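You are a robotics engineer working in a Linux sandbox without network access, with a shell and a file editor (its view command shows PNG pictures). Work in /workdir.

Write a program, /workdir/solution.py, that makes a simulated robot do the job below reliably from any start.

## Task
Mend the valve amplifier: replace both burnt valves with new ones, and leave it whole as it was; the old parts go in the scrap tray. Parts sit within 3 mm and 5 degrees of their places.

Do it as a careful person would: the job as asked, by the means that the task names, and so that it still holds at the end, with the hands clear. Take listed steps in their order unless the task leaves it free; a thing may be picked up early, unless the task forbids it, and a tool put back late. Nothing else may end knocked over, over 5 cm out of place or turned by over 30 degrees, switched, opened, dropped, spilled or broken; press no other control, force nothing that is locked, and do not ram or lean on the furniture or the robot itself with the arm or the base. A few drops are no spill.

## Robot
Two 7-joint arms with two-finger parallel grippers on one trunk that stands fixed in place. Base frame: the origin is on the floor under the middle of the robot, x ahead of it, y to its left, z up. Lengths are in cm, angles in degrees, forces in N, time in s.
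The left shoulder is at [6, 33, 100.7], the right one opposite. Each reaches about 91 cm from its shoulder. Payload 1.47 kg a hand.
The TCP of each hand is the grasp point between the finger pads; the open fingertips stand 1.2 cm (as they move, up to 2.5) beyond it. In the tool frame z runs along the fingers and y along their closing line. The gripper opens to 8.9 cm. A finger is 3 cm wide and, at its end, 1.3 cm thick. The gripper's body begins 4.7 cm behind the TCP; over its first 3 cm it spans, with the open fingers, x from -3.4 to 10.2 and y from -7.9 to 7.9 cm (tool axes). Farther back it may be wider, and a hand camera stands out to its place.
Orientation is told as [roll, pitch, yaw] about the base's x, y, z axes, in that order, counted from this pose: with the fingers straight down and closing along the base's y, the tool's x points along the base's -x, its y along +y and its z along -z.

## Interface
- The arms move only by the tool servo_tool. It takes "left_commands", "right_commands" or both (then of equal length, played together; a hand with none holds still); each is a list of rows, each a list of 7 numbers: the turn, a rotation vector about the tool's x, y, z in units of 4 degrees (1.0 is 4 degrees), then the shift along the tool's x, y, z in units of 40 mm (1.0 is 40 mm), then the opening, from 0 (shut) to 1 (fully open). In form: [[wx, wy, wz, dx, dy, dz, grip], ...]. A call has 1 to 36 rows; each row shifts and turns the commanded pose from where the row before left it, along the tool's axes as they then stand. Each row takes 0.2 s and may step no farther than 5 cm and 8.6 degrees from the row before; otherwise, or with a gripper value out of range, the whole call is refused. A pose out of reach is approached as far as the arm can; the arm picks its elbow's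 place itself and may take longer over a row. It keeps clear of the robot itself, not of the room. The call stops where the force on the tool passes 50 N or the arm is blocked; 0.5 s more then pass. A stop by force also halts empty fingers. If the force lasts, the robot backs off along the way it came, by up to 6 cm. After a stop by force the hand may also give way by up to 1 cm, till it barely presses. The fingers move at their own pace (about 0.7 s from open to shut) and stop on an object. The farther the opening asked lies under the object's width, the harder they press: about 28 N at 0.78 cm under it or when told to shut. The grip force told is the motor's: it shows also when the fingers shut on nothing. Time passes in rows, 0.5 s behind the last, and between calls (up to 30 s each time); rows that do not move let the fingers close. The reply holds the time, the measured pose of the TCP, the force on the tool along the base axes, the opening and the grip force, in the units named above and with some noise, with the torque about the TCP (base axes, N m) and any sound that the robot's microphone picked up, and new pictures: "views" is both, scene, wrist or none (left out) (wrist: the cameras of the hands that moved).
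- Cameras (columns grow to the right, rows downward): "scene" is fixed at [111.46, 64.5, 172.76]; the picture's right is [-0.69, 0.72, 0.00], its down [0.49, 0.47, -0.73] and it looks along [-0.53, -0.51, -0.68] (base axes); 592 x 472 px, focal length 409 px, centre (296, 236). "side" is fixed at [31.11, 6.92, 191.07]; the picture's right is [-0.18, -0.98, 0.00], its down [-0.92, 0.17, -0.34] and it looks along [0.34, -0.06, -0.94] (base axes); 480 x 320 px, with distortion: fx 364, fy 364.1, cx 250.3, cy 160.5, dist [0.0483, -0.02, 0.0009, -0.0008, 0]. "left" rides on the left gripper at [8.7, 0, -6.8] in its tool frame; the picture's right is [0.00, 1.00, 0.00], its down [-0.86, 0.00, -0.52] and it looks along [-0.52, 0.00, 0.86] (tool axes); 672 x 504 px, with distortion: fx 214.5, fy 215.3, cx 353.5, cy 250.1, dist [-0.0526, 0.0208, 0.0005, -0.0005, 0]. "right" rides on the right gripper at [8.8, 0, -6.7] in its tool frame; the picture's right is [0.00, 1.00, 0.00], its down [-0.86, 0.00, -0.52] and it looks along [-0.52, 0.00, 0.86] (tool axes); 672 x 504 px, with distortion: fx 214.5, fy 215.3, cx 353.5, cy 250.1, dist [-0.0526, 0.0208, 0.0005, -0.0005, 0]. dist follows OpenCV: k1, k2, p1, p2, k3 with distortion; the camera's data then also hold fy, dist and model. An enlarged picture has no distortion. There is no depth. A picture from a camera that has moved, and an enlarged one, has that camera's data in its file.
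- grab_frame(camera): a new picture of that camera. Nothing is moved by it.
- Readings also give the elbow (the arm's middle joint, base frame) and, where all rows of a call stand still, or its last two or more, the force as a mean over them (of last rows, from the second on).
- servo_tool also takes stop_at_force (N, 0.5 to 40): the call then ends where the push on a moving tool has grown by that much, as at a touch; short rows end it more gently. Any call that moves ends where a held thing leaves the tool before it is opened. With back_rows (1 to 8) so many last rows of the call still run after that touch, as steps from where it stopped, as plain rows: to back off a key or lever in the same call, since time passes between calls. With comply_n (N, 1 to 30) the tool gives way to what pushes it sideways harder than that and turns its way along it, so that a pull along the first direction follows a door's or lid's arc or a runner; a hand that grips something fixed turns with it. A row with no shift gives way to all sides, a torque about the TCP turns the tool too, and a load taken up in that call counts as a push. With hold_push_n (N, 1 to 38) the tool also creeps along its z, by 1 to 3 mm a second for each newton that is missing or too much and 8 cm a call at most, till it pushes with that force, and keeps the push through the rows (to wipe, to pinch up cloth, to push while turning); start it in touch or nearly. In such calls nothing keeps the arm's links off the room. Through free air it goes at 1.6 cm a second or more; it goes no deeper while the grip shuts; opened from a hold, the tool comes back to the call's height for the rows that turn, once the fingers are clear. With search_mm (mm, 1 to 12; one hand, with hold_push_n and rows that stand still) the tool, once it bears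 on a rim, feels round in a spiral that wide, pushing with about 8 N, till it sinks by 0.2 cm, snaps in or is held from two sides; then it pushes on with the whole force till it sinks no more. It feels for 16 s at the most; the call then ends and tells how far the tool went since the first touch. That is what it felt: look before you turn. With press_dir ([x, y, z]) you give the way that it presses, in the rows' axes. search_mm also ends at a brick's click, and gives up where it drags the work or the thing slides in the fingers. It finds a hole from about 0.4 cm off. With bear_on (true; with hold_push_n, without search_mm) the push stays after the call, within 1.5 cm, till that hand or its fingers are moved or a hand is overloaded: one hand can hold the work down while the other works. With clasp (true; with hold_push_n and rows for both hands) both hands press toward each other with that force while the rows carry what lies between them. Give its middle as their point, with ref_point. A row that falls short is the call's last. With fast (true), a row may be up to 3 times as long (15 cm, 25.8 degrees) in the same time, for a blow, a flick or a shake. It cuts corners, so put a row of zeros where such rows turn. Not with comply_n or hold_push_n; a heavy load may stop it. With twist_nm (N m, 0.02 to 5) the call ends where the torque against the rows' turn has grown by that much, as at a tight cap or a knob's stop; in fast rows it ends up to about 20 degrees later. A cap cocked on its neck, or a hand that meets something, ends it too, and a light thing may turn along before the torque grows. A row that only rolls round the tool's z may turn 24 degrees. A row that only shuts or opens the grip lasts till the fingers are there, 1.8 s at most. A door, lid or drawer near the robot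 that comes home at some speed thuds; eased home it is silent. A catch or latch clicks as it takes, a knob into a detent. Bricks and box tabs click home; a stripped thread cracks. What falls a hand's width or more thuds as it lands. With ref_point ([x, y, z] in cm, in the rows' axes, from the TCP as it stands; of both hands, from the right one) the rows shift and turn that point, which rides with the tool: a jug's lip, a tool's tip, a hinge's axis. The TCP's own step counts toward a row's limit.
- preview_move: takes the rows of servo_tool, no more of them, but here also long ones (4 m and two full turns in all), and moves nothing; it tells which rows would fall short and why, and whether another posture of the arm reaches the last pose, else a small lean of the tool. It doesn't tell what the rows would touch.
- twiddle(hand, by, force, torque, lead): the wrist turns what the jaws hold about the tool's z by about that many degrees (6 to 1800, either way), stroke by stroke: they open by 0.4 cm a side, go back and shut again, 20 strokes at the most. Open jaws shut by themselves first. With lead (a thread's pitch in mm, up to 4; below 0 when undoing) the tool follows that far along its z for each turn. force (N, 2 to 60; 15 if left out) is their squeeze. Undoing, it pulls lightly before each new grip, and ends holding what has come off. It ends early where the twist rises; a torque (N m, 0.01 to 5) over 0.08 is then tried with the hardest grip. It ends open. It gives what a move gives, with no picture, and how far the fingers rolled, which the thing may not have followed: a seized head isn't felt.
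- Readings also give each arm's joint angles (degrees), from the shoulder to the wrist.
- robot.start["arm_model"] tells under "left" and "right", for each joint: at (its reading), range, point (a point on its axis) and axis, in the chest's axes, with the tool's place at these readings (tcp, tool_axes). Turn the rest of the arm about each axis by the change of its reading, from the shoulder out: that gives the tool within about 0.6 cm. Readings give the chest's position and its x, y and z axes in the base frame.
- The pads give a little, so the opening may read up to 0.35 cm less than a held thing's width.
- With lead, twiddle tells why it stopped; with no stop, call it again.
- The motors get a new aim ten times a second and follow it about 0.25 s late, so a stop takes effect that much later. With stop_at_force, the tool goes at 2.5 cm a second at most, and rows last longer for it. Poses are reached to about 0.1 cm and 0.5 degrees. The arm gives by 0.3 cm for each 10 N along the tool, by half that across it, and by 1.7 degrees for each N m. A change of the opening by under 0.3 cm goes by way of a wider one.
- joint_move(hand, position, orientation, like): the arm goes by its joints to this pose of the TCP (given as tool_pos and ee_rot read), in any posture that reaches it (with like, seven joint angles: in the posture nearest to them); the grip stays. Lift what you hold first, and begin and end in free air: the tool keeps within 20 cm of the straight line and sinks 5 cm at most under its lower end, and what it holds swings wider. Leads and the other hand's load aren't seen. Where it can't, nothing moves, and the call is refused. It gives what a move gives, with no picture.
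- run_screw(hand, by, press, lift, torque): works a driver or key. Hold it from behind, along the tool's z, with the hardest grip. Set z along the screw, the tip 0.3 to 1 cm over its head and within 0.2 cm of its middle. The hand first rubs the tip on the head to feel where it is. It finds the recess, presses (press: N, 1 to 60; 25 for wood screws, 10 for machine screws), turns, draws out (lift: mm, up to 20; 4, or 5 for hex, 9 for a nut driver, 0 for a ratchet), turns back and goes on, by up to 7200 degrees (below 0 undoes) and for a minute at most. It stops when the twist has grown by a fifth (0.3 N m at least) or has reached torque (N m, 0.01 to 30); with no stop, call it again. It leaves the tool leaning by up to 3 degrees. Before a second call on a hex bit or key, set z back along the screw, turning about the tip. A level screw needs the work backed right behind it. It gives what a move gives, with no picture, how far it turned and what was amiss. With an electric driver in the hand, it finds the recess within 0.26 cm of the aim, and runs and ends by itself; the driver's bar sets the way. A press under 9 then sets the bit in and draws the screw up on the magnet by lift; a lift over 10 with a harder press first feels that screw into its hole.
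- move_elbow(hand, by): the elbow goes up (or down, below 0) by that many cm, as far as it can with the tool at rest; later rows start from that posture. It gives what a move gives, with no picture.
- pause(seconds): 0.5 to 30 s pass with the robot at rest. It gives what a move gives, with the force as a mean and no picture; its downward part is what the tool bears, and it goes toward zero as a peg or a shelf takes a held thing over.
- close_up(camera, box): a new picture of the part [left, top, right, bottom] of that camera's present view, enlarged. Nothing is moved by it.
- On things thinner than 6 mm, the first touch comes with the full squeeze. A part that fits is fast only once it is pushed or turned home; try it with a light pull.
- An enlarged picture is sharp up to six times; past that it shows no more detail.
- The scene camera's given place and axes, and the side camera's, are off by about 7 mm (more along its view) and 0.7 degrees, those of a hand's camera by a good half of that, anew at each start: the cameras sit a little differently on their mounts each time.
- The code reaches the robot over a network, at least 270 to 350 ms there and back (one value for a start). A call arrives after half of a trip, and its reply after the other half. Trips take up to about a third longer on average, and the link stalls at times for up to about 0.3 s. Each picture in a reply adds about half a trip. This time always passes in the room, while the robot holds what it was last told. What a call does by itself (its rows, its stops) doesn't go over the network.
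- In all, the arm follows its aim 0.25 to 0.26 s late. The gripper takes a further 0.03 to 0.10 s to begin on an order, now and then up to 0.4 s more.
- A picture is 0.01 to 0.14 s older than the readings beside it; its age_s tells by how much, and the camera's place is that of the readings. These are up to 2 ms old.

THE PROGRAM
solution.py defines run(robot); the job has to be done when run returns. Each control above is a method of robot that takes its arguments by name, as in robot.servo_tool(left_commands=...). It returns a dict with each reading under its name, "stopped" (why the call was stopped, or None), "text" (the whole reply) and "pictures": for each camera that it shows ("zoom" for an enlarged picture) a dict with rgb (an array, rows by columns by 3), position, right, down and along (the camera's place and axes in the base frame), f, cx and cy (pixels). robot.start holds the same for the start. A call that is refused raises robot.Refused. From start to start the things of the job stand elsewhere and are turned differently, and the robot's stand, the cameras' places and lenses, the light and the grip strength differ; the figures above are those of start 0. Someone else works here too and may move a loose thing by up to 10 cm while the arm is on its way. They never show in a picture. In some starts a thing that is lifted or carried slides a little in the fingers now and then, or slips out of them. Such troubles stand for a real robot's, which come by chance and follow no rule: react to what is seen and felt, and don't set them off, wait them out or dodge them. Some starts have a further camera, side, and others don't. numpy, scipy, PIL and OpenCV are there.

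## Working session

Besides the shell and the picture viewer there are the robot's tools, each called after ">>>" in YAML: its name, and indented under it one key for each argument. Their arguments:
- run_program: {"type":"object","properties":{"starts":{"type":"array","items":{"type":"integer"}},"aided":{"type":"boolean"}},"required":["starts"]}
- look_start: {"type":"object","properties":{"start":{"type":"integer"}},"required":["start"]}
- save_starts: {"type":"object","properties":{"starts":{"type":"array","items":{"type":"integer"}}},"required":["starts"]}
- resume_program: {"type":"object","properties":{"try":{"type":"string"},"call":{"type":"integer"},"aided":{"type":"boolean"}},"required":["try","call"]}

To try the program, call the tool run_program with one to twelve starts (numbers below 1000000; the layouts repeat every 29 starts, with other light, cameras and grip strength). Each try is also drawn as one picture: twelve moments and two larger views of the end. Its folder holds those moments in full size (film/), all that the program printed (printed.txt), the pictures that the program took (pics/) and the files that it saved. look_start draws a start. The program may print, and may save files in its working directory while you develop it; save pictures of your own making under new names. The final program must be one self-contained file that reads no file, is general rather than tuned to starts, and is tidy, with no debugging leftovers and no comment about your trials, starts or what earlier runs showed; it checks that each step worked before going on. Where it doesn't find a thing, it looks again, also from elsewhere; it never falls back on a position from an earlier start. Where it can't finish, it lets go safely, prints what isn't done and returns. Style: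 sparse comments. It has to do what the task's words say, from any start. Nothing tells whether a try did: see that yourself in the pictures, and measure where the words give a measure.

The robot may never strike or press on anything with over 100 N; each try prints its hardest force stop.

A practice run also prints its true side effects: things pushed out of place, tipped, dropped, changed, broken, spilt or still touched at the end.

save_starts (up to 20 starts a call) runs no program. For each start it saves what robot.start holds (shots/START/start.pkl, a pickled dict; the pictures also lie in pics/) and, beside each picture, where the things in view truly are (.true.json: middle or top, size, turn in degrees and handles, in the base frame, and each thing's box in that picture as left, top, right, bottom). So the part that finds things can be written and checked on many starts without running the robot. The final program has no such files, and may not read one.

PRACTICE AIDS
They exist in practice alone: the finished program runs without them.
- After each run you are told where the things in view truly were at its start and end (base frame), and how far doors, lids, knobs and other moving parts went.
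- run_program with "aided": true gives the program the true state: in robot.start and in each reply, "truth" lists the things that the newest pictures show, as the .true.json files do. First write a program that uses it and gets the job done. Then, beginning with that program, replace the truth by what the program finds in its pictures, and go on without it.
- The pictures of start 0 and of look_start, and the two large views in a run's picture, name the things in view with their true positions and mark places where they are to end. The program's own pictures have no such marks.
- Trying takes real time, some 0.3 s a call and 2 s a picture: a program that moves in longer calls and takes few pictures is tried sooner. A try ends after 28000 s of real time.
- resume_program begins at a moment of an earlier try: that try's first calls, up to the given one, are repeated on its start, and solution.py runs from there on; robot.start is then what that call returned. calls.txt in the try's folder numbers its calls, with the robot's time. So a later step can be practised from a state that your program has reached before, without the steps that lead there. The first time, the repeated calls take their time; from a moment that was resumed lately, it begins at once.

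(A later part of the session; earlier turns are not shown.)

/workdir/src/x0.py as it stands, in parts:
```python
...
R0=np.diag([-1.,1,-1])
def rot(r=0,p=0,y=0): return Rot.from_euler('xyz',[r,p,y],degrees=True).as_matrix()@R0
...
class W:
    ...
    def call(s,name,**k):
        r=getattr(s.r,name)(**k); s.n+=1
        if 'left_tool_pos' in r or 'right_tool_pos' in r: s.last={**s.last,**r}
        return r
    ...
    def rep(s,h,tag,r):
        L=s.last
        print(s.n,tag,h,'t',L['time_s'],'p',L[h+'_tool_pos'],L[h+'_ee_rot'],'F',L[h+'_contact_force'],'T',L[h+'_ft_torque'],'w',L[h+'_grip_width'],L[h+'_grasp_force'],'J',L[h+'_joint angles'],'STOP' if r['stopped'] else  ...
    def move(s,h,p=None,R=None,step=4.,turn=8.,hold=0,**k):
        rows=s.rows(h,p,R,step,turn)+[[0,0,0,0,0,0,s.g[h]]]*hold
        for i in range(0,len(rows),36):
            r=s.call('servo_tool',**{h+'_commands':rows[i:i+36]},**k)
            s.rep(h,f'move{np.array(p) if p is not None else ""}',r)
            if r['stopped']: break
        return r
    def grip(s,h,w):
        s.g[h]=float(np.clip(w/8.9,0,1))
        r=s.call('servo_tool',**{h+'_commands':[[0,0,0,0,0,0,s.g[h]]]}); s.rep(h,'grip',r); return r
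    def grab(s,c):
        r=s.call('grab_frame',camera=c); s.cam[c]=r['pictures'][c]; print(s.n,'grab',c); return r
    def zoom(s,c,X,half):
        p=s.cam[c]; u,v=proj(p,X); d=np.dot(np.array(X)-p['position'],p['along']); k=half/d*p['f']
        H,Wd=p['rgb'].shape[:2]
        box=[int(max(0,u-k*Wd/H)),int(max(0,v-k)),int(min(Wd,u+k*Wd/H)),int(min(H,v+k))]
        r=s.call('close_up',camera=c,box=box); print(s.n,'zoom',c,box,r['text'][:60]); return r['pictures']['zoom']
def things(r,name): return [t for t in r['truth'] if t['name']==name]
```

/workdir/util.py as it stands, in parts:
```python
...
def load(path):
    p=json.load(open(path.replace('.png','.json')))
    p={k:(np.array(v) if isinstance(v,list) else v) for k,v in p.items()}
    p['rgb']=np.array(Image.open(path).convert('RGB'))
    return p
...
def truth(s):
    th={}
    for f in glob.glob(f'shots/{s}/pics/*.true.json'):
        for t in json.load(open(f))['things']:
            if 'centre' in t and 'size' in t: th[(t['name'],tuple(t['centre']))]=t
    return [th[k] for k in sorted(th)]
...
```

View /workdir/v/m1.png

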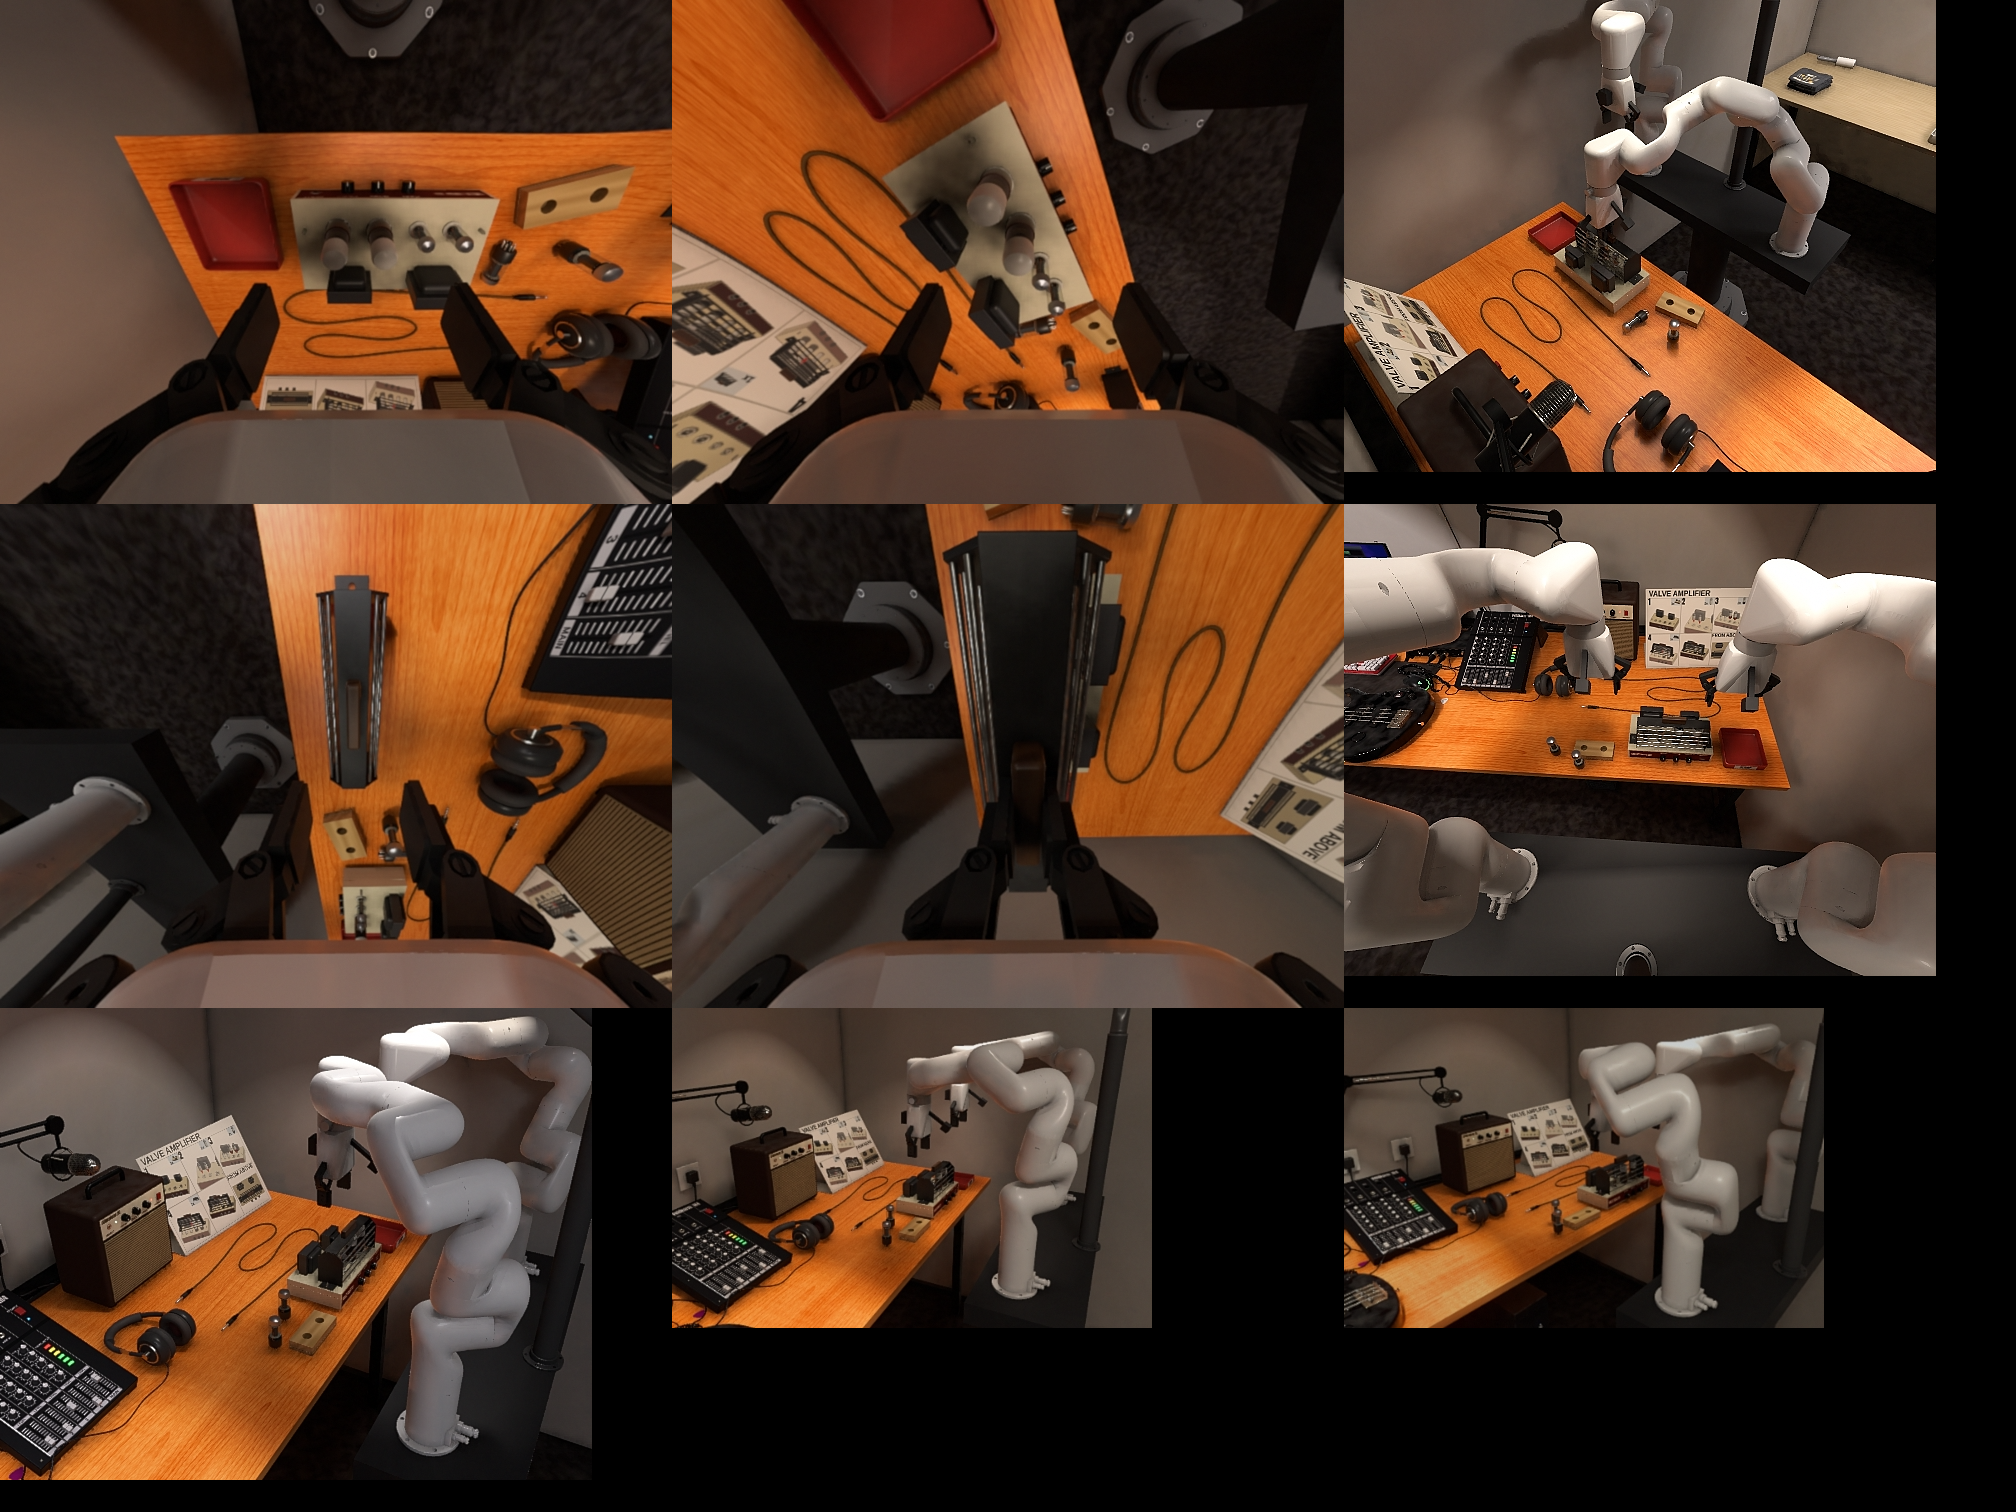

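```bash
cd /workdir; cat >> util.py <<'E'
def ray(p,uv):
    uv=np.asarray(uv,float); sh=uv.shape[:-1]
    K=np.array([[p['f'],0,p['cx']],[0,p.get('fy',p['f']),p['cy']],[0,0,1.]])
    n=cv2.undistortPoints(uv.reshape(-1,1,2),K,np.array(p.get('dist',[0,0,0,0,0]),float)).reshape(-1,2)
    d=n[:,:1]*p['right']+n[:,1:]*p['down']+p['along']
    return d.reshape(*sh,3)
def onz(p,uv,z):
    d=ray(p,uv); return p['position']+d*((z-p['position'][2])/d[...,2:])
E
cat > kin.py <<'E'
from util import *
def fk(m,q,chest=np.array([0,0,100.7])):
    R=np.eye(3); t=np.zeros(3); pts=[];axs=[]
    for i in range(7):
        a=np.array(m['axis'][i]); a/=np.linalg.norm(a); c=np.array(m['point'][i])
        pts.append(R@c+t+chest); axs.append(R@a)
        Q=Rot.from_rotvec(a*np.radians(q[i]-m['at'][i])).as_matrix()
        t=R@(c-Q@c)+t; R=R@Q
    return R@np.array(m['tcp'])+t+chest, R@np.array(m['tool_axes']).T, np.array(pts), np.array(axs)
E
python3 - <<'E'
from kin import *
p=load('runs/004_start0/pics/041_right.png')
print(onz(p,[[236,5],[258,128]],0), onz(p,[[114,136],[200,320]],75))
st=pickle.load(open('shots/0/start.pkl','rb')); m=st['arm_model']['right']
for q in ([33.0, -24.5, -3.6, 114.8, -1.8, 89.9, -150.3],[-28.4, 73.1, 105.0, 93.3, -72.4, 101.8, -175.1],[0]*7):
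    t,R,P,A=fk(m,q); print(t); print(np.hstack([P,A]))
t,R,P,A=fk(st['arm_model']['left'],[0]*7); print(t,R); print(np.hstack([P,A]))
for s in range(40):
    st=pickle.load(open(f'shots/{s}/start.pkl','rb'))
    c=[t for t in truth(s) if t['name']=='valve cage'][0]['centre']
    t,R,P,A=fk(st['arm_model']['right'],st['right_joint angles'])
    print(s,c[:2],st['right_joint angles'],P[3],A[3],st['left_joint angles'])
E
```

```text
[[  7.83 -48.35   0.  ]
 [ 45.3  -49.27   0.  ]] [[ 44.71 -39.2   75.  ]
 [ 80.62 -41.2   75.  ]]
[ 36.44 -16.86 112.36]
[[  6.   -33.   100.7    0.     0.     1.  ]
 [  6.   -33.   100.7   -0.54   0.84   0.  ]
 [ -4.19 -39.61 127.36  -0.35  -0.23   0.91]
 [ -0.01 -37.3  129.54  -0.5    0.87   0.03]
 [ 29.87 -20.46 137.08   0.87   0.5   -0.01]
 [ 29.87 -20.46 137.08  -0.5    0.87  -0.01]
 [ 36.45 -16.76 127.34  -0.    -0.01  -1.  ]]
[54.39 -6.01 96.3 ]
[[  6.   -33.   100.7    0.     0.     1.  ]
 [  6.   -33.   100.7    0.48   0.88   0.  ]
 [ 30.66 -46.33 109.22   0.84  -0.46   0.29]
 [ 32.73 -41.68 110.51  -0.37  -0.09   0.92]
 [ 51.2  -13.63 120.78   0.34   0.91   0.23]
 [ 51.2  -13.63 120.78  -0.93   0.36  -0.01]
 [ 54.09  -6.33 111.28   0.02   0.02  -1.  ]]
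[ -4.09 -32.99 188.94]
[[  6.   -33.   100.7    0.     0.     1.  ]
 [  6.   -33.   100.7    0.     1.     0.  ]
 [  6.   -33.   130.    -0.    -0.     1.  ]
 [ 11.25 -33.   130.    -0.     1.    -0.  ]
 [  3.5  -33.   164.25   0.     0.     1.  ]
 [  3.5  -33.   164.25  -0.     1.     0.  ]
 [ -4.1  -33.   173.96   0.    -0.     1.  ]]
[ -4.1   32.99 188.94] [[-1.  0. -0.]
 [-0. -1. -0.]
 [-0. -0.  1.]]
[[  6.    33.   100.7    0.     0.    -1.  ]
 [  6.    33.   100.7   -0.     1.     0.  ]
 [  6.    33.   130.     0.     0.    -1.  ]
 [ 11.25  33.   130.    -0.     1.     0.  ]
 [  3.5   33.   164.26   0.    -0.    -1.  ]
 [  3.5   33.   164.26  -0.     1.     0.  ]
 [ -4.1   33.   173.96   0.     0.    -1.  ]]
0 [56.6, -2.0] [40.6, -22.5, -6.9, 112.6, -2.8, 89.9, -145.8] [  1.55 -37.65 129.76] [-0.56  0.83  0.05] [-35.9, -15.3, -7.2, 113.8, -1.9, 81.4, 137.5]
1 [56.6, -12.0] [75.8, -38.7, -43.3, 123.6, -25.5, 86.9, -139.0] [  5.73 -48.76 125.95] [-0.57  0.7   0.43] [36.6, -9.5, 2.4, 99.4, 0.4, 90.0, -141.1]
2 [56.6, -7.0] [60.6, -24.1, -33.0, 120.2, -13.1, 80.6, -147.9] [  4.59 -41.32 129.25] [-0.49  0.84  0.22] [38.0, -20.1, -15.0, 119.5, -5.2, 80.0, -155.2]
3 [41.6, -7.0] [60.4, -23.6, -32.6, 118.4, -12.6, 81.9, -148.1] [  4.67 -41.07 129.32] [-0.49  0.85  0.22] [82.7, -18.0, -49.3, 115.0, -13.9, 77.4, -142.0]
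4 [56.6, -2.0] [28.3, -21.2, -8.0, 121.8, -2.9, 79.2, -158.6] [  1.28 -36.37 129.9 ] [-0.36  0.93  0.05] [39.4, -16.1, -14.5, 119.1, -4.1, 76.5, -153.6]
5 [51.6, -2.0] [28.1, -26.9, 0.8, 121.4, 0.4, 85.4, -151.2] [ -1.6  -36.98 129.21] [-0.48  0.88 -0.01] [61.2, -31.2, -23.4, 120.5, -11.8, 88.6, -138.8]
6 [46.6, -7.0] [48.4, -28.0, -24.6, 116.8, -11.3, 89.1, -153.4] [  1.3  -41.59 128.82] [-0.44  0.88  0.2 ] [39.3, -15.6, -14.5, 122.2, -4.0, 73.0, -153.5]
7 [41.6, -2.0] [57.7, -10.3, -27.7, 114.0, -5.0, 75.2, -148.4] [  7.71 -34.86 130.36] [-0.5   0.86  0.08] [65.4, -31.8, -36.0, 118.7, -18.1, 88.2, -145.8]
8 [51.6, -2.0] [54.5, -19.3, -16.3, 109.3, -5.3, 89.2, -140.8] [  4.33 -37.87 130.02] [-0.63  0.77  0.09] [97.1, -47.5, -49.7, 114.3, -34.7, 99.0, -127.6]
9 [46.6, -7.0] [50.9, -32.3, -16.6, 116.9, -8.8, 94.2, -143.9] [ -0.03 -42.8  128.15] [-0.59  0.79  0.15] [52.3, -19.8, -14.9, 119.6, -5.1, 79.6, -140.8]
10 [51.6, -2.0] [28.1, -20.5, -7.4, 121.9, -2.6, 78.5, -158.4] [  1.57 -36.13 129.96] [-0.36  0.93  0.05] [61.2, -25.4, -22.6, 117.9, -9.5, 85.7, -138.8]
11 [56.6, -2.0] [40.7, -22.3, -6.9, 112.0, -2.8, 90.2, -145.7] [  1.63 -37.59 129.79] [-0.56  0.83  0.05] [54.8, -34.2, -19.6, 121.6, -10.9, 91.0, -141.8]
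12 [46.6, -7.0] [59.6, -20.8, -32.3, 121.9, -11.3, 76.2, -148.3] [  5.25 -39.81 129.67] [-0.48  0.86  0.19] [72.8, -13.3, -41.0, 113.8, -8.9, 76.5, -145.4]
13 [61.6, -2.0] [54.5, -19.1, -16.2, 108.0, -5.2, 90.4, -140.9] [  4.39 -37.78 130.03] [-0.63  0.77  0.09] [72.0, -18.5, -41.3, 118.0, -12.4, 76.5, -144.8]
14 [51.6, -7.0] [38.6, -30.4, -18.9, 117.5, -9.4, 91.5, -158.1] [ -1.18 -40.9  128.49] [-0.37  0.91  0.16] [73.4, -13.3, -41.7, 114.5, -9.1, 75.7, -145.3]
15 [51.6, -2.0] [35.2, -19.9, -12.8, 120.4, -4.4, 79.0, -156.0] [  2.46 -36.92 129.99] [-0.39  0.92  0.08] [73.3, -36.0, -30.7, 119.4, -17.5, 92.4, -133.2]
16 [51.6, -2.0] [42.9, -17.5, -18.3, 123.0, -5.6, 73.7, -153.0] [  4.15 -36.96 130.14] [-0.43  0.9   0.09] [47.4, -18.3, -10.4, 117.9, -3.3, 80.1, -141.9]
17 [46.6, -2.0] [35.5, -18.2, -12.2, 118.4, -3.8, 79.5, -155.4] [  3.17 -36.38 130.13] [-0.4   0.91  0.07] [51.8, -27.9, -16.3, 114.8, -7.6, 92.1, -143.0]
18 [46.6, -7.0] [57.2, -20.3, -29.7, 118.0, -10.1, 80.0, -149.2] [  5.   -39.35 129.76] [-0.48  0.86  0.17] [39.1, -17.1, -14.7, 119.5, -4.4, 77.0, -154.0]
19 [46.6, -2.0] [61.2, -12.4, -31.1, 113.5, -6.6, 77.2, -147.9] [  7.46 -35.97 130.28] [-0.51  0.85  0.11] [67.4, -30.0, -27.4, 119.7, -13.3, 87.5, -136.2]
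20 [61.6, -2.0] [27.6, -27.6, 0.2, 116.1, 0.1, 91.4, -152.2] [ -1.91 -37.12 129.09] [-0.47  0.88 -0.  ] [63.3, -22.3, -39.0, 113.8, -13.9, 84.1, -152.1]
21 [56.6, -2.0] [35.1, -19.5, -12.8, 124.8, -4.4, 74.3, -155.8] [  2.61 -36.79 130.03] [-0.39  0.92  0.07] [53.6, -19.2, -15.6, 116.5, -5.1, 82.1, -140.5]
22 [61.6, -7.0] [53.2, -29.7, -17.7, 117.0, -8.7, 91.5, -142.5] [  1.18 -42.1  128.63] [-0.6   0.78  0.15] [60.8, -30.3, -22.7, 117.4, -11.2, 90.9, -139.3]
23 [36.6, -7.0] [38.1, -32.8, -19.2, 119.0, -10.3, 92.3, -158.7] [ -2.15 -41.58 128.01] [-0.37  0.91  0.18] [53.5, -10.6, -23.9, 111.5, -4.4, 78.2, -149.2]
24 [51.6, -2.0] [52.9, -15.8, -25.2, 115.6, -6.8, 78.8, -150.1] [  5.72 -37.06 130.19] [-0.47  0.87  0.12] [61.1, -19.8, -32.9, 119.1, -10.8, 77.9, -147.9]
25 [46.6, -7.0] [51.1, -27.8, -28.4, 129.1, -13.2, 76.1, -151.2] [  1.92 -42.03 128.77] [-0.42  0.88  0.22] [53.0, -10.4, -23.6, 113.1, -4.2, 76.4, -149.2]
26 [51.6, -2.0] [28.2, -20.7, -7.6, 121.6, -2.7, 78.9, -158.4] [  1.49 -36.2  129.95] [-0.36  0.93  0.05] [60.9, -34.0, -23.4, 121.3, -12.8, 90.4, -138.9]
27 [61.6, -2.0] [30.6, -26.3, -0.9, 119.7, -0.4, 86.6, -150.2] [ -1.08 -37.28 129.29] [-0.5   0.87  0.01] [47.4, -25.0, -24.0, 123.0, -10.0, 80.2, -152.8]
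28 [51.6, -12.0] [87.6, -39.1, -48.7, 107.1, -28.7, 99.8, -139.1] [  9.28 -48.94 125.62] [-0.63  0.61  0.47] [32.9, -10.1, 5.9, 103.7, 1.0, 86.3, -141.4]
29 [56.6, -2.0] [58.6, -14.5, -29.8, 116.8, -7.4, 76.0, -148.5] [  6.7  -36.86 130.21] [-0.49  0.86  0.12] [57.1, -23.9, -30.5, 120.9, -12.1, 80.2, -149.2]
30 [56.6, -12.0] [63.9, -32.0, -24.6, 116.4, -12.8, 93.2, -138.0] [  2.91 -44.27 128.08] [-0.66  0.72  0.22] [23.3, 0.4, 5.7, 96.4, 0.0, 83.2, -151.0]
31 [56.6, -7.0] [83.6, -20.5, -49.6, 114.9, -15.8, 79.1, -141.0] [  9.18 -40.48 129.33] [-0.56  0.78  0.27] [77.0, -30.5, -44.4, 120.1, -21.0, 83.2, -140.6]
32 [41.6, -7.0] [63.8, -30.1, -25.1, 120.8, -12.3, 86.9, -137.6] [  3.32 -43.48 128.43] [-0.65  0.73  0.21] [55.1, -20.5, -17.0, 113.2, -5.9, 86.5, -140.6]
33 [56.6, -2.0] [48.5, -20.4, -12.0, 111.6, -4.2, 88.4, -142.7] [  3.24 -37.77 129.95] [-0.6   0.79  0.07] [48.0, -24.7, -13.1, 111.9, -5.5, 92.2, -144.1]
34 [51.6, -2.0] [33.3, -20.1, -11.3, 117.8, -3.9, 81.9, -156.7] [  2.19 -36.74 129.99] [-0.38  0.92  0.07] [78.8, -22.0, -46.7, 119.4, -16.3, 76.6, -141.9]
35 [46.6, -7.0] [55.5, -25.7, -29.6, 120.8, -12.5, 82.1, -149.8] [  3.27 -41.55 129.08] [-0.46  0.86  0.21] [60.9, -23.8, -22.0, 115.8, -8.7, 86.5, -138.9]
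36 [41.6, -2.0] [56.3, -15.3, -27.8, 114.8, -7.2, 78.9, -149.2] [  6.23 -37.07 130.19] [-0.49  0.87  0.12] [62.5, -31.4, -35.7, 125.2, -17.9, 81.6, -146.3]
37 [51.6, -2.0] [27.7, -27.2, 0.4, 117.1, 0.2, 90.1, -151.9] [ -1.74 -37.02 129.16] [-0.47  0.88 -0.  ] [60.8, -32.3, -23.0, 119.0, -12.0, 91.2, -139.2]
38 [46.6, -7.0] [57.3, -20.4, -30.2, 120.2, -10.3, 77.7, -149.1] [  5.   -39.45 129.75] [-0.47  0.86  0.18] [41.8, -8.1, -12.6, 113.4, -1.8, 74.5, -150.2]
39 [51.6, -2.0] [62.0, -14.9, -33.0, 119.1, -8.4, 73.7, -147.8] [  6.98 -37.24 130.15] [-0.49  0.86  0.14] [58.5, -25.2, -21.0, 121.0, -8.8, 82.8, -139.5]
```

```bash
cd /workdir; cat > src/x1.py <<'E'
def fk(m,q,chest=np.array([0,0,100.7])):
    R=np.eye(3); t=np.zeros(3); pts=[];axs=[]
    for i in range(7):
        a=np.array(m['axis'][i],float); a/=np.linalg.norm(a); c=np.array(m['point'][i])
        pts.append(R@c+t+chest); axs.append(R@a)
        Q=Rot.from_rotvec(a*np.radians(q[i]-m['at'][i])).as_matrix()
        t=R@(c-Q@c)+t; R=R@Q
    return R@np.array(m['tcp'])+t+chest, R@np.array(m['tool_axes']).T, np.array(pts), np.array(axs)
def ik(m,p,R,q0,j3=0.):
    q=np.array(q0,float); q[2]=j3; free=[0,1,3,4,5,6]
    for it in range(100):
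        t,Rc,P,A=fk(m,q)
        e=np.r_[p-t,20*Rot.from_matrix(R@Rc.T).as_rotvec()]
        if np.linalg.norm(e)<0.01: break
        J=np.vstack([np.cross(A,t-P).T,20*A.T])[:,free]
        d=np.linalg.solve(J.T@J+1.0*np.eye(6),J.T@e)
        q[free]+=np.degrees(d*min(1,0.3/np.abs(d).max()))
    q[6]=(q[6]+180)%360-180
    return q,np.linalg.norm(e)
def euler(R): return Rot.from_matrix(R@R0.T).as_euler('xyz',degrees=True)
def jm(w,h,p,R,j3=0.):
    m=MODEL[h]; p=np.array(p,float)
    sg=1 if h=='right' else -1
    az=np.degrees(np.arctan2(p[1]+33*sg,p[0]-6))
    q,e=ik(m,p,R,[sg*az,10,0,90,0,80,0],j3)
    print('ik',q,e)
    r=w.call('joint_move',hand=h,position=list(map(float,p)),orientation=list(map(float,euler(R))),like=list(map(float,q)))
    w.rep(h,f'jm{p}',r); return r
import json
E
python3 - <<'E'
import pickle
st=pickle.load(open('/workdir/shots/0/start.pkl','rb'))
open('/workdir/src/x1.py','a').write('MODEL='+repr(st['arm_model'])+'\n')
s=open('/workdir/src/x0.py').read()
s=s.replace("""if not l.startswith(('left_','right_','time_s','chest'))])""","""if not l.startswith(('left_','right_','time_s','chest','left joints','right joints','stops so','stopped in'))])""").replace("r['stopped'] or ''","(r['stopped'] or '')[:110]")
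open('/workdir/src/x0.py','w').write(s)
E
cat > src/e1.py <<'E'
def run(robot):
    w=W(robot)
    jm(w,'left',[56.6,-2,104],rot(0,0,-90))
    w.grip('left',4)
    w.move('left',[56.6,-2,92.6],rot(0,0,-90),step=2)
    w.grip('left',0)
    w.move('left',[56.6,-2,95],rot(0,0,-90),step=0.5)
    w.move('left',[56.6,-2,104],rot(0,0,-90),step=2)
    jm(w,'left',[55,55,104],rot(0,0,-90))
    w.move('left',[55,55,88],rot(0,0,-90),step=3,hold=3)
    w.move('left',[55,55,85],step=0.3,stop_at_force=4)
    w.grip('left',5)
    w.move('left',[55,55,105],step=3)
    jm(w,'right',[56.6,-9.5,100],rot(0,0,-90))
    w.grip('right',4.6)
    w.move('right',[56.6,-9.5,92],rot(0,0,-90),step=3,hold=2)
    w.grab('right'); w.zoom('right',[56.6,-9.5,85],5)
    w.move('right',[56.6,-9.5,86],rot(0,0,-90),step=1,hold=2,stop_at_force=5)
    w.grip('right',0)
    w.grab('right'); w.zoom('right',[56.6,-9.5,84],4)
    for i in range(14):
        r=w.call('servo_tool',right_commands=[[0,0,0,0,0,-0.2/4,0]]+[[0]*7]*2); w.rep('right','pull',r)
    w.move('right',[56.6,-9.5,98],rot(0,0,-90),step=2,hold=2)
    r=w.grab('right'); w.zoom('right',[56.6,-9.5,81],2.5); w.zoom('right',[56.6,-9.5,95],4)
    print(things(r,'burnt valve'))
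E
cat src/x0.py src/x1.py src/e1.py > solution.py
```

```text
(no output)
```

>>> run_program:
  starts: [0]
  aided: true

```text
start 0: the program ran to its end; ended at 59 s after 38 calls; force stops 0; side effects: valve cage is still touched; picture: runs/005_start0/film.png
truly, at the start (base frame, cm): valve cage middle [56.6, -2.0, 86.2], turned -90.0 degrees; small valve middle [56.6, 6.1, 83.0], turned -90.0 degrees; small valve middle [56.6, 1.4, 83.0], turned -90.0 degrees; power valve middle [62.2, 29.2, 79.5], turned 70.0 degrees; power valve middle [65.0, 18.0, 76.6], turned 95.0 degrees; burnt valve middle [56.6, -4.0, 83.9], turned -90.0 degrees; burnt valve middle [56.6, -9.5, 83.9], turned -90.0 degrees; scrap tray top [58.0, -26.5, 75.4], turned -90.0 degrees; valve amplifier treble knob middle [51.5, -8.2, 77.6], turned to 150.0 degrees (shut 0.0, open 300.0); valve amplifier bass knob middle [51.5, -4.1, 77.6], turned to 150.0 degrees (shut 0.0, open 300.0); valve amplifier gain knob middle [51.5, 0.1, 77.6], turned to 150.0 degrees (shut 0.0, open 300.0); valve amplifier middle [59.8, -2.0, 80.8], turned -90.0 degrees; scrap tray middle [58.0, -26.5, 76.5], turned -90.0 degrees
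truly, at the end (base frame, cm): valve cage middle [56.5, -2.0, 93.1], turned -90.0 degrees; small valve middle [56.6, 6.1, 83.0], turned -90.0 degrees; small valve middle [56.6, 1.4, 83.0], turned -90.0 degrees; power valve middle [62.2, 29.2, 79.5], turned 70.0 degrees; power valve middle [65.0, 18.0, 76.6], turned 95.0 degrees; burnt valve middle [56.6, -4.0, 83.9], turned -90.0 degrees; burnt valve middle [56.6, -9.5, 83.9], turned -90.0 degrees; scrap tray top [58.0, -26.5, 75.4], turned -90.0 degrees; valve amplifier middle [59.8, -2.0, 80.8], turned -90.0 degrees; valve amplifier treble knob middle [51.5, -8.2, 77.6], turned to 150.0 degrees (shut 0.0, open 300.0); valve amplifier bass knob middle [51.5, -4.1, 77.6], turned to 150.0 degrees (shut 0.0, open 300.0); valve amplifier gain knob middle [51.5, 0.1, 77.6], turned to 150.0 degrees (shut 0.0, open 300.0); scrap tray middle [58.0, -26.5, 76.5], turned -90.0 degrees; instrument cord middle [82.5, -2.6, 75.3]; channel four fader middle [80.6, 66.0, 79.6], slid to -0.0 (shut 0.0, open 5.6); main fader middle [84.4, 62.0, 80.9], slid to 4.0 (shut 0.0, open 5.6)
truly, parts that move: valve amplifier treble knob turns from 0 (shut) to 300 (open) degrees: 150 at the start, 150 to 150 on the way, 150 at the end; valve amplifier bass knob turns from 0 (shut) to 300 (open) degrees: 150 at the start, 150 to 150 on the way, 150 at the end; valve amplifier gain knob turns from 0 (shut) to 300 (open) degrees: 150 at the start, 150 to 150 on the way, 150 at the end; channel four fader slides from 0 (shut) to 56 (open) mm: -0 at the start, -0 to -0 on the way, -0 at the end; main fader slides from 0 (shut) to 56 (open) mm: 40 at the start, 40 to 40 on the way, 40 at the end; channel three fader slides from 0 (shut) to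 56 (open) mm: 28 at the start, 28 to 28 on the way, 28 at the end; channel two fader slides from 0 (shut) to 56 (open) mm: -0 at the start, -0 to -0 on the way, -0 at the end; channel one fader slides from 0 (shut) to 56 (open) mm: 4 at the start, 4 to 4 on the way, 4 at the end
, 100.6, 1.0, 60.2, -65.8]   []
24 pull right t 41.0 p [56.64, -9.64, 91.8] [-0.1, 0.2, -90.1] F [-1.4, 3.2, -2.6] T [-0.11, 0.12, 0.22] w 3.21 28.3 J [26.4, 19.2, -2.0, 100.4, 1.0, 60.5, -65.9]   []
25 pull right t 42.4 p [56.62, -9.63, 91.93] [-0.1, 0.2, -90.2] F [-2.1, 1.6, -3.4] T [-0.08, 0.12, 0.13] w 3.21 27.5 J [26.4, 19.0, -2.0, 100.4, 1.0, 60.6, -65.7]   []
26 pull right t 43.8 p [56.61, -9.67, 92.24] [0.0, 0.3, -90.3] F [0.1, 2.1, -1.5] T [-0.03, 0.03, 0.0] w 3.21 28.1 J [26.4, 18.7, -2.0, 100.4, 1.0, 60.8, -65.6]   []
27 pull right t 45.3 p [56.52, -9.68, 92.33] [0.1, 0.2, -90.4] F [-0.7, 2.0, -2.4] T [-0.05, -0.03, -0.05] w 3.21 27.8 J [26.5, 18.5, -2.0, 100.6, 0.9, 60.8, -65.4]   []
28 pull right t 46.7 p [56.59, -9.67, 92.55] [0.1, -0.1, -90.4] F [-0.4, -0.3, -2.5] T [-0.22, 0.0, 0.0] w 3.21 28.2 J [26.6, 18.6, -2.0, 100.0, 0.6, 61.4, -65.2]   []
29 pull right t 48.1 p [56.59, -9.66, 92.76] [0.1, 0.0, -90.4] F [0.5, -0.3, -2.2] T [-0.22, -0.01, 0.0] w 3.21 28.1 J [26.6, 18.4, -2.0, 99.8, 0.6, 61.7, -65.2]   []
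30 pull right t 49.6 p [56.59, -9.7, 92.96] [0.1, 0.0, -90.4] F [0.2, -0.4, -3.1] T [-0.21, -0.01, -0.04] w 3.21 27.3 J [26.5, 18.3, -2.0, 99.7, 0.6, 62.0, -65.2]   []
31 pull right t 51.0 p [56.57, -9.7, 93.18] [0.1, 0.0, -90.4] F [1.3, 0.2, -2.7] T [-0.19, -0.03, -0.01] w 3.21 27.4 J [26.5, 18.1, -2.0, 99.6, 0.6, 62.2, -65.2]   []
32 pull right t 52.4 p [56.56, -9.74, 93.37] [0.1, 0.0, -90.4] F [0.3, -0.2, -2.8] T [-0.17, 0.0, -0.04] w 3.21 28.0 J [26.5, 18.0, -2.0, 99.4, 0.6, 62.5, -65.2]   []
33 pull right t 53.9 p [56.59, -9.74, 93.5] [0.1, 0.0, -90.4] F [0.2, 0.2, -2.8] T [-0.2, 0.03, 0.03] w 3.21 27.5 J [26.5, 18.0, -2.0, 99.1, 0.6, 62.8, -65.3]   []
34 pull right t 55.3 p [56.65, -9.7, 93.74] [0.1, -0.1, -90.4] F [-0.4, 0.2, -2.3] T [-0.21, 0.01, -0.01] w 3.21 27.9 J [26.5, 18.0, -2.0, 98.8, 0.6, 63.2, -65.2]   []
35 move[56.6 -9.5 98. ] right t 57.1 p [56.47, -9.49, 98.1] [0.1, 0.3, -89.9] F [0.8, -0.7, -3.1] T [-0.21, 0.02, 0.01] w 3.21 28.5 J [26.2, 16.1, -1.5, 94.3, 0.7, 69.4, -65.6]   []
36 grab right
37 zoom right [324, 187, 382, 230] 11.52 times; it has an f, cx and cy of its own
38 zoom right [264, 224, 443, 358] 3.68 times; it has an f, cx and cy of its own
[{'name': 'burnt valve', 'centre': [56.6, -4.0, 83.9], 'size': [3.2, 3.2, 9.0], 'yaw': -90.0, 'tilt': 0, 'foot_top_z': [79.4, 88.4]}, {'name': 'burnt valve', 'centre': [56.6, -9.5, 83.9], 'size': [3.2, 3.2, 9.0], 'yaw': -90.0, 'tilt': 0, 'foot_top_z': [79.4, 88.4]}]
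```

```bash
cd /workdir; cut -c1-330 runs/005_start0/printed.txt | head -24
```

```text
ik [ 34.67  30.01   0.    64.18   0.    85.81 124.67] 0.000363694417807468
1 jm[ 56.6  -2.  104. ] left t 2.5 p [56.56, -2.14, 103.97] [0.0, 0.1, -89.8] F [-0.3, 0.6, 0.1] T [-0.01, -0.01, 0.01] w 8.88 0.0 J [34.2, 30.2, 1.0, 63.9, -0.5, 85.9, 125.2]   []
2 grip left t 3.9 p [56.6, -1.95, 104.05] [0.0, 0.1, -89.9] F [0.4, -0.5, -0.5] T [-0.05, -0.02, 0.02] w 4.05 0.0 J [34.0, 30.1, 1.0, 63.9, -0.5, 86.0, 125.0]   []
3 move[56.6 -2.  92.6] left t 5.9 p [56.65, -2.17, 92.67] [0.0, 0.1, -89.9] F [-0.2, 0.2, 0.1] T [0.01, -0.01, -0.02] w 4.05 0.0 J [34.2, 30.7, 0.7, 81.6, -0.4, 67.7, 125.1]   []
4 grip left t 7.3 p [56.65, -2.15, 92.58] [-0.1, 0.1, -90.3] F [-0.8, 0.2, 0.5] T [0.01, -0.02, 0.08] w 1.38 28.2 J [34.2, 30.8, 0.8, 81.7, -0.5, 67.6, 124.8]   []
5 move[56.6 -2.  95. ] left t 9.2 p [56.56, -1.9, 94.9] [0.2, -0.2, -89.8] F [0.6, 0.3, -2.5] T [-0.01, 0.0, 0.0] w 1.38 27.6 J [34.1, 29.1, 0.7, 80.5, -0.3, 70.1, 124.9]   []
6 move[ 56.6  -2.  104. ] left t 11.0 p [56.52, -2.06, 103.98] [-0.1, 0.1, -89.8] F [1.1, -0.9, 0.2] T [0.01, 0.03, 0.0] w 0.0 17.7 J [34.4, 30.0, 0.5, 64.2, -0.3, 85.9, 125.1]   []
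ik [-24.18  11.53   0.    90.71   0.    77.77  65.82] 8.446494744064461e-05
7 jm[ 55.  55. 104.] left t 12.0 p [56.43, -2.22, 104.02] [0.0, 0.1, -90.0] F [-1.5, -0.1, -0.6] T [-0.04, 0.0, 0.0] w 0.0 21.3 J [34.6, 30.2, 0.5, 63.9, -0.4, 86.1, 125.1] STOP stopped (left hand): the held thing left the tool; the commanded pose is now the measured one ['stopped (left hand): the held thing left the tool; the c
8 move[55 55 88] left t 17.4 p [54.96, 55.11, 88.02] [-0.1, 0.1, -89.8] F [0.0, -0.7, -0.5] T [0.01, 0.02, -0.04] w 0.0 21.3 J [-5.4, 19.1, -20.8, 108.6, 8.1, 53.8, 60.2]   []
9 move[55 55 85] left t 20.5 p [54.91, 54.97, 85.0] [-0.1, 0.1, -89.8] F [0.1, -0.6, 0.3] T [0.01, 0.02, 0.0] w 0.0 21.1 J [-5.7, 21.6, -20.1, 110.5, 9.5, 49.5, 59.5]   []
10 grip left t 21.9 p [54.91, 54.98, 85.02] [-0.1, 0.1, -89.8] F [-1.2, 0.4, -0.3] T [0.03, 0.02, -0.01] w 4.99 0.1 J [-5.7, 21.6, -20.2, 110.5, 9.4, 49.5, 59.5]   []
11 move[ 55  55 105] left t 24.1 p [54.93, 55.26, 104.82] [-0.2, -0.1, -89.8] F [0.4, 0.2, -0.3] T [0.02, 0.03, 0.04] w 4.99 0.2 J [-5.3, 12.6, -22.1, 88.9, 4.8, 79.7, 62.4]   []
ik [ 24.91  16.14   0.    91.03  -0.    72.83 -65.1 ] 0.0001788588518924053
12 jm[ 56.6  -9.5 100. ] right t 26.8 p [56.62, -9.47, 99.97] [0.0, -0.2, -90.0] F [-0.4, 0.1, -0.2] T [-0.02, 0.06, 0.03] w 8.87 0.0 J [27.4, 16.3, -2.8, 90.9, 0.6, 72.9, -65.5]   []
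13 grip right t 28.2 p [56.59, -9.5, 99.98] [0.1, -0.2, -89.9] F [-0.1, 0.2, -0.6] T [0.05, -0.03, 0.01] w 4.58 0.2 J [27.4, 16.2, -2.8, 91.1, 0.6, 72.8, -65.6]   []
14 move[56.6 -9.5 92. ] right t 30.0 p [56.72, -9.52, 92.16] [0.0, 0.4, -89.9] F [0.4, -0.5, -0.3] T [0.01, -0.03, 0.0] w 4.58 0.2 J [26.6, 19.0, -2.2, 100.0, 1.3, 60.8, -66.2]   []
15 grab right
16 zoom right [262, 188, 438, 320] 3.77 times; it has an f, cx and cy of its own
17 move[56.6 -9.5 86. ] right t 32.8 p [56.54, -9.49, 90.66] [-0.1, 0.2, -89.9] F [-0.6, 0.6, -0.3] T [0.0, 0.03, 0.04] w 4.8 4.3 J [26.6, 19.8, -2.0, 101.5, 1.0, 58.7, -65.9] STOP stopped in row 3 (right hand): the force on the tool changed by as much as was asked; the commanded pose now l []
18 grip right t 34.0 p [56.52, -9.48, 90.79] [0.0, 0.5, -90.3] F [1.1, 1.7, 0.2] T [0.06, -0.01, 0.07] w 4.8 26.8 J [26.6, 19.5, -2.0, 101.7, 1.3, 58.6, -65.7]   []
19 grab right
20 zoom right [281, 204, 424, 311] 4.66 times; it has an f, cx and cy of its own
21 pull right t 36.5 p [56.53, -9.41, 91.02] [0.0, 0.5, -90.3] F [-0.6, 2.5, -2.5] T [0.14, 0.02, 0.04] w 4.8 26.0 J [26.6, 19.5, -1.9, 101.4, 1.3, 59.0, -65.7]   []
```

```bash
cd /workdir; cat > src/e1.py <<'E'
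def cage_off(w):
    jm(w,'left',[56.6,-2,104],rot(0,0,-90))
    for k in range(3):
        w.grip('left',4)
        w.move('left',[56.6,-2,92.6],rot(0,0,-90),step=2)
        w.grip('left',0)
        for z in (95,97,99,101,104):
            w.move('left',[56.6,-2,z],rot(0,0,-90),step=1)
            if w.last['left_grip_width']<1: break
        else: break
    jm(w,'left',[55,55,104],rot(0,0,-90))
    w.move('left',[55,55,88],rot(0,0,-90),step=3,hold=3)
    w.move('left',[55,55,85],step=0.3,stop_at_force=4)
    w.grip('left',5)
    w.move('left',[55,55,105],step=3)
def run(robot):
    w=W(robot)
    cage_off(w)
    jm(w,'right',[56.6,-9.5,100],rot(0,0,-90))
    w.grip('right',4.6)
    w.move('right',[56.6,-9.5,92],rot(0,0,-90),step=3,hold=2)
    w.grab('right'); w.zoom('right',[56.6,-9.5,85],5)
    w.move('right',[56.6,-9.5,86],rot(0,0,-90),step=1,hold=2,stop_at_force=5)
    w.grip('right',0)
    w.grab('right'); w.zoom('right',[56.6,-9.5,84],4)
    for i in range(14):
        r=w.call('servo_tool',right_commands=[[0,0,0,0,0,-0.2/4,0]]+[[0]*7]*2); w.rep('right','pull',r)
    w.move('right',[56.6,-9.5,98],rot(0,0,-90),step=2,hold=2)
    r=w.grab('right'); w.zoom('right',[56.6,-9.5,81],2.5); w.zoom('right',[56.6,-9.5,95],4)
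    print(things(r,'burnt valve'))
E
cat src/x0.py src/x1.py src/e1.py > solution.py
```

```text
(no output)
```

>>> run_program:
  starts: [0]
  aided: true

```text
start 0: the program ran to its end; ended at 62 s after 41 calls; force stops 0; side effects: burnt valve is still touched; picture: runs/006_start0/film.png
truly, at the start (base frame, cm): valve cage middle [56.6, -2.0, 86.2], turned -90.0 degrees; small valve middle [56.6, 6.1, 83.0], turned -90.0 degrees; small valve middle [56.6, 1.4, 83.0], turned -90.0 degrees; power valve middle [62.2, 29.2, 79.5], turned 70.0 degrees; power valve middle [65.0, 18.0, 76.6], turned 95.0 degrees; burnt valve middle [56.6, -4.0, 83.9], turned -90.0 degrees; burnt valve middle [56.6, -9.5, 83.9], turned -90.0 degrees; scrap tray top [58.0, -26.5, 75.4], turned -90.0 degrees; valve amplifier treble knob middle [51.5, -8.2, 77.6], turned to 150.0 degrees (shut 0.0, open 300.0); valve amplifier bass knob middle [51.5, -4.1, 77.6], turned to 150.0 degrees (shut 0.0, open 300.0); valve amplifier gain knob middle [51.5, 0.1, 77.6], turned to 150.0 degrees (shut 0.0, open 300.0); valve amplifier middle [59.8, -2.0, 80.8], turned -90.0 degrees; scrap tray middle [58.0, -26.5, 76.5], turned -90.0 degrees
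truly, at the end (base frame, cm): valve cage middle [55.1, 55.1, 80.7], turned -90.0 degrees; small valve middle [56.6, 6.1, 83.0], turned -90.0 degrees; small valve middle [56.6, 1.4, 83.0], turned -90.0 degrees; power valve middle [62.2, 29.2, 79.5], turned 70.0 degrees; power valve middle [65.0, 18.0, 76.6], turned 95.0 degrees; burnt valve middle [56.6, -4.0, 83.9], turned -90.0 degrees; burnt valve middle [56.5, -9.4, 95.9], turned -90.0 degrees; scrap tray top [58.0, -26.5, 75.4], turned -90.0 degrees; valve amplifier middle [59.8, -2.0, 80.8], turned -90.0 degrees; valve amplifier treble knob middle [51.5, -8.2, 77.6], turned to 150.0 degrees (shut 0.0, open 300.0); valve amplifier bass knob middle [51.5, -4.1, 77.6], turned to 150.0 degrees (shut 0.0, open 300.0); valve amplifier gain knob middle [51.5, 0.1, 77.6], turned to 150.0 degrees (shut 0.0, open 300.0); scrap tray middle [58.0, -26.5, 76.5], turned -90.0 degrees; instrument cord middle [82.5, -2.6, 75.3]; channel four fader middle [80.6, 66.0, 79.6], slid to -0.0 (shut 0.0, open 5.6); main fader middle [84.4, 62.0, 80.9], slid to 4.0 (shut 0.0, open 5.6)
truly, parts that move: valve amplifier treble knob turns from 0 (shut) to 300 (open) degrees: 150 at the start, 150 to 150 on the way, 150 at the end; valve amplifier bass knob turns from 0 (shut) to 300 (open) degrees: 150 at the start, 150 to 150 on the way, 150 at the end; valve amplifier gain knob turns from 0 (shut) to 300 (open) degrees: 150 at the start, 150 to 150 on the way, 150 at the end; channel four fader slides from 0 (shut) to 56 (open) mm: -0 at the start, -0 to -0 on the way, -0 at the end; main fader slides from 0 (shut) to 56 (open) mm: 40 at the start, 40 to 40 on the way, 40 at the end; channel three fader slides from 0 (shut) to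 56 (open) mm: 28 at the start, 28 to 28 on the way, 28 at the end; channel two fader slides from 0 (shut) to 56 (open) mm: -0 at the start, -0 to -0 on the way, -0 at the end; channel one fader slides from 0 (shut) to 56 (open) mm: 4 at the start, 4 to 4 on the way, 4 at the end
8, 51.9, -65.7]   []
27 pull right t 43.4 p [56.52, -9.67, 86.7] [0.4, 0.1, -90.0] F [2.9, 0.4, 0.1] T [0.0, -0.14, 0.02] w 2.86 28.2 J [26.4, 22.1, -1.8, 105.1, 0.7, 52.5, -65.7]   ['heard: pop']
28 pull right t 44.8 p [56.53, -9.69, 86.86] [0.2, 0.0, -89.9] F [1.0, -0.5, -0.8] T [0.01, -0.06, -0.01] w 2.86 28.1 J [26.3, 22.2, -1.7, 104.7, 0.7, 52.9, -65.8]   []
29 pull right t 46.2 p [56.52, -9.66, 87.08] [0.3, -0.1, -90.0] F [1.7, -1.8, -1.0] T [-0.11, -0.09, 0.01] w 2.86 27.7 J [26.5, 22.0, -1.8, 104.6, 0.5, 53.2, -65.5]   []
30 pull right t 47.6 p [56.52, -9.64, 87.27] [0.1, 0.0, -89.9] F [0.4, 0.5, -0.6] T [0.01, 0.0, -0.01] w 2.86 28.2 J [26.3, 21.9, -1.7, 104.3, 0.8, 53.7, -65.8]   []
31 pull right t 49.1 p [56.52, -9.64, 87.44] [0.1, 0.0, -89.9] F [0.0, 0.4, 0.6] T [-0.03, 0.0, 0.0] w 2.86 28.0 J [26.3, 21.8, -1.7, 104.2, 0.7, 53.9, -65.7]   []
32 pull right t 50.5 p [56.53, -9.63, 87.63] [0.1, 0.0, -90.0] F [0.0, 0.4, -0.8] T [-0.03, 0.0, 0.0] w 2.86 28.1 J [26.3, 21.6, -1.7, 104.1, 0.7, 54.2, -65.7]   []
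33 pull right t 51.9 p [56.51, -9.64, 87.82] [0.1, 0.0, -89.9] F [-1.0, -0.8, -1.0] T [-0.03, 0.04, -0.01] w 2.86 27.9 J [26.3, 21.5, -1.7, 104.0, 0.7, 54.4, -65.7]   []
34 pull right t 53.4 p [56.5, -9.66, 87.99] [0.1, 0.0, -89.9] F [-0.5, -1.4, -0.2] T [-0.01, -0.02, 0.02] w 2.86 27.9 J [26.3, 21.4, -1.7, 103.9, 0.7, 54.7, -65.7]   []
35 pull right t 54.8 p [56.51, -9.68, 88.23] [0.1, 0.0, -90.0] F [-0.2, -0.3, -1.0] T [0.02, -0.01, -0.02] w 2.86 27.7 J [26.3, 21.1, -1.6, 103.7, 0.7, 55.0, -65.7]   []
36 pull right t 56.2 p [56.58, -9.6, 88.44] [0.1, 0.0, -89.9] F [-0.3, 0.2, -0.2] T [0.02, 0.01, 0.0] w 2.86 28.4 J [26.3, 21.2, -1.6, 103.4, 0.7, 55.4, -65.7]   []
37 pull right t 57.6 p [56.51, -9.53, 88.68] [0.1, 0.0, -89.9] F [0.6, 1.2, -0.7] T [0.02, 0.03, -0.03] w 2.86 27.2 J [26.3, 20.9, -1.6, 103.3, 0.7, 55.7, -65.6]   []
38 move[56.6 -9.5 98. ] right t 59.9 p [56.52, -9.55, 97.94] [-0.4, 0.1, -90.4] F [-0.7, 0.2, -0.1] T [0.04, 0.02, 0.04] w 2.86 28.2 J [25.7, 16.7, -1.1, 93.6, 0.6, 70.1, -65.1]   []
39 grab right
40 zoom right [325, 186, 383, 230] 11.45 times; it has an f, cx and cy of its own
41 zoom right [263, 224, 444, 360] 3.64 times; it has an f, cx and cy of its own
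[{'name': 'burnt valve', 'centre': [56.6, -4.0, 83.9], 'size': [3.2, 3.2, 9.0], 'yaw': -90.0, 'tilt': 0, 'foot_top_z': [79.4, 88.4]}, {'name': 'burnt valve', 'centre': [56.5, -9.4, 95.9], 'size': [3.2, 3.2, 9.0], 'yaw': -90.0, 'tilt': 0, 'foot_top_z': [91.4, 100.4]}]
```

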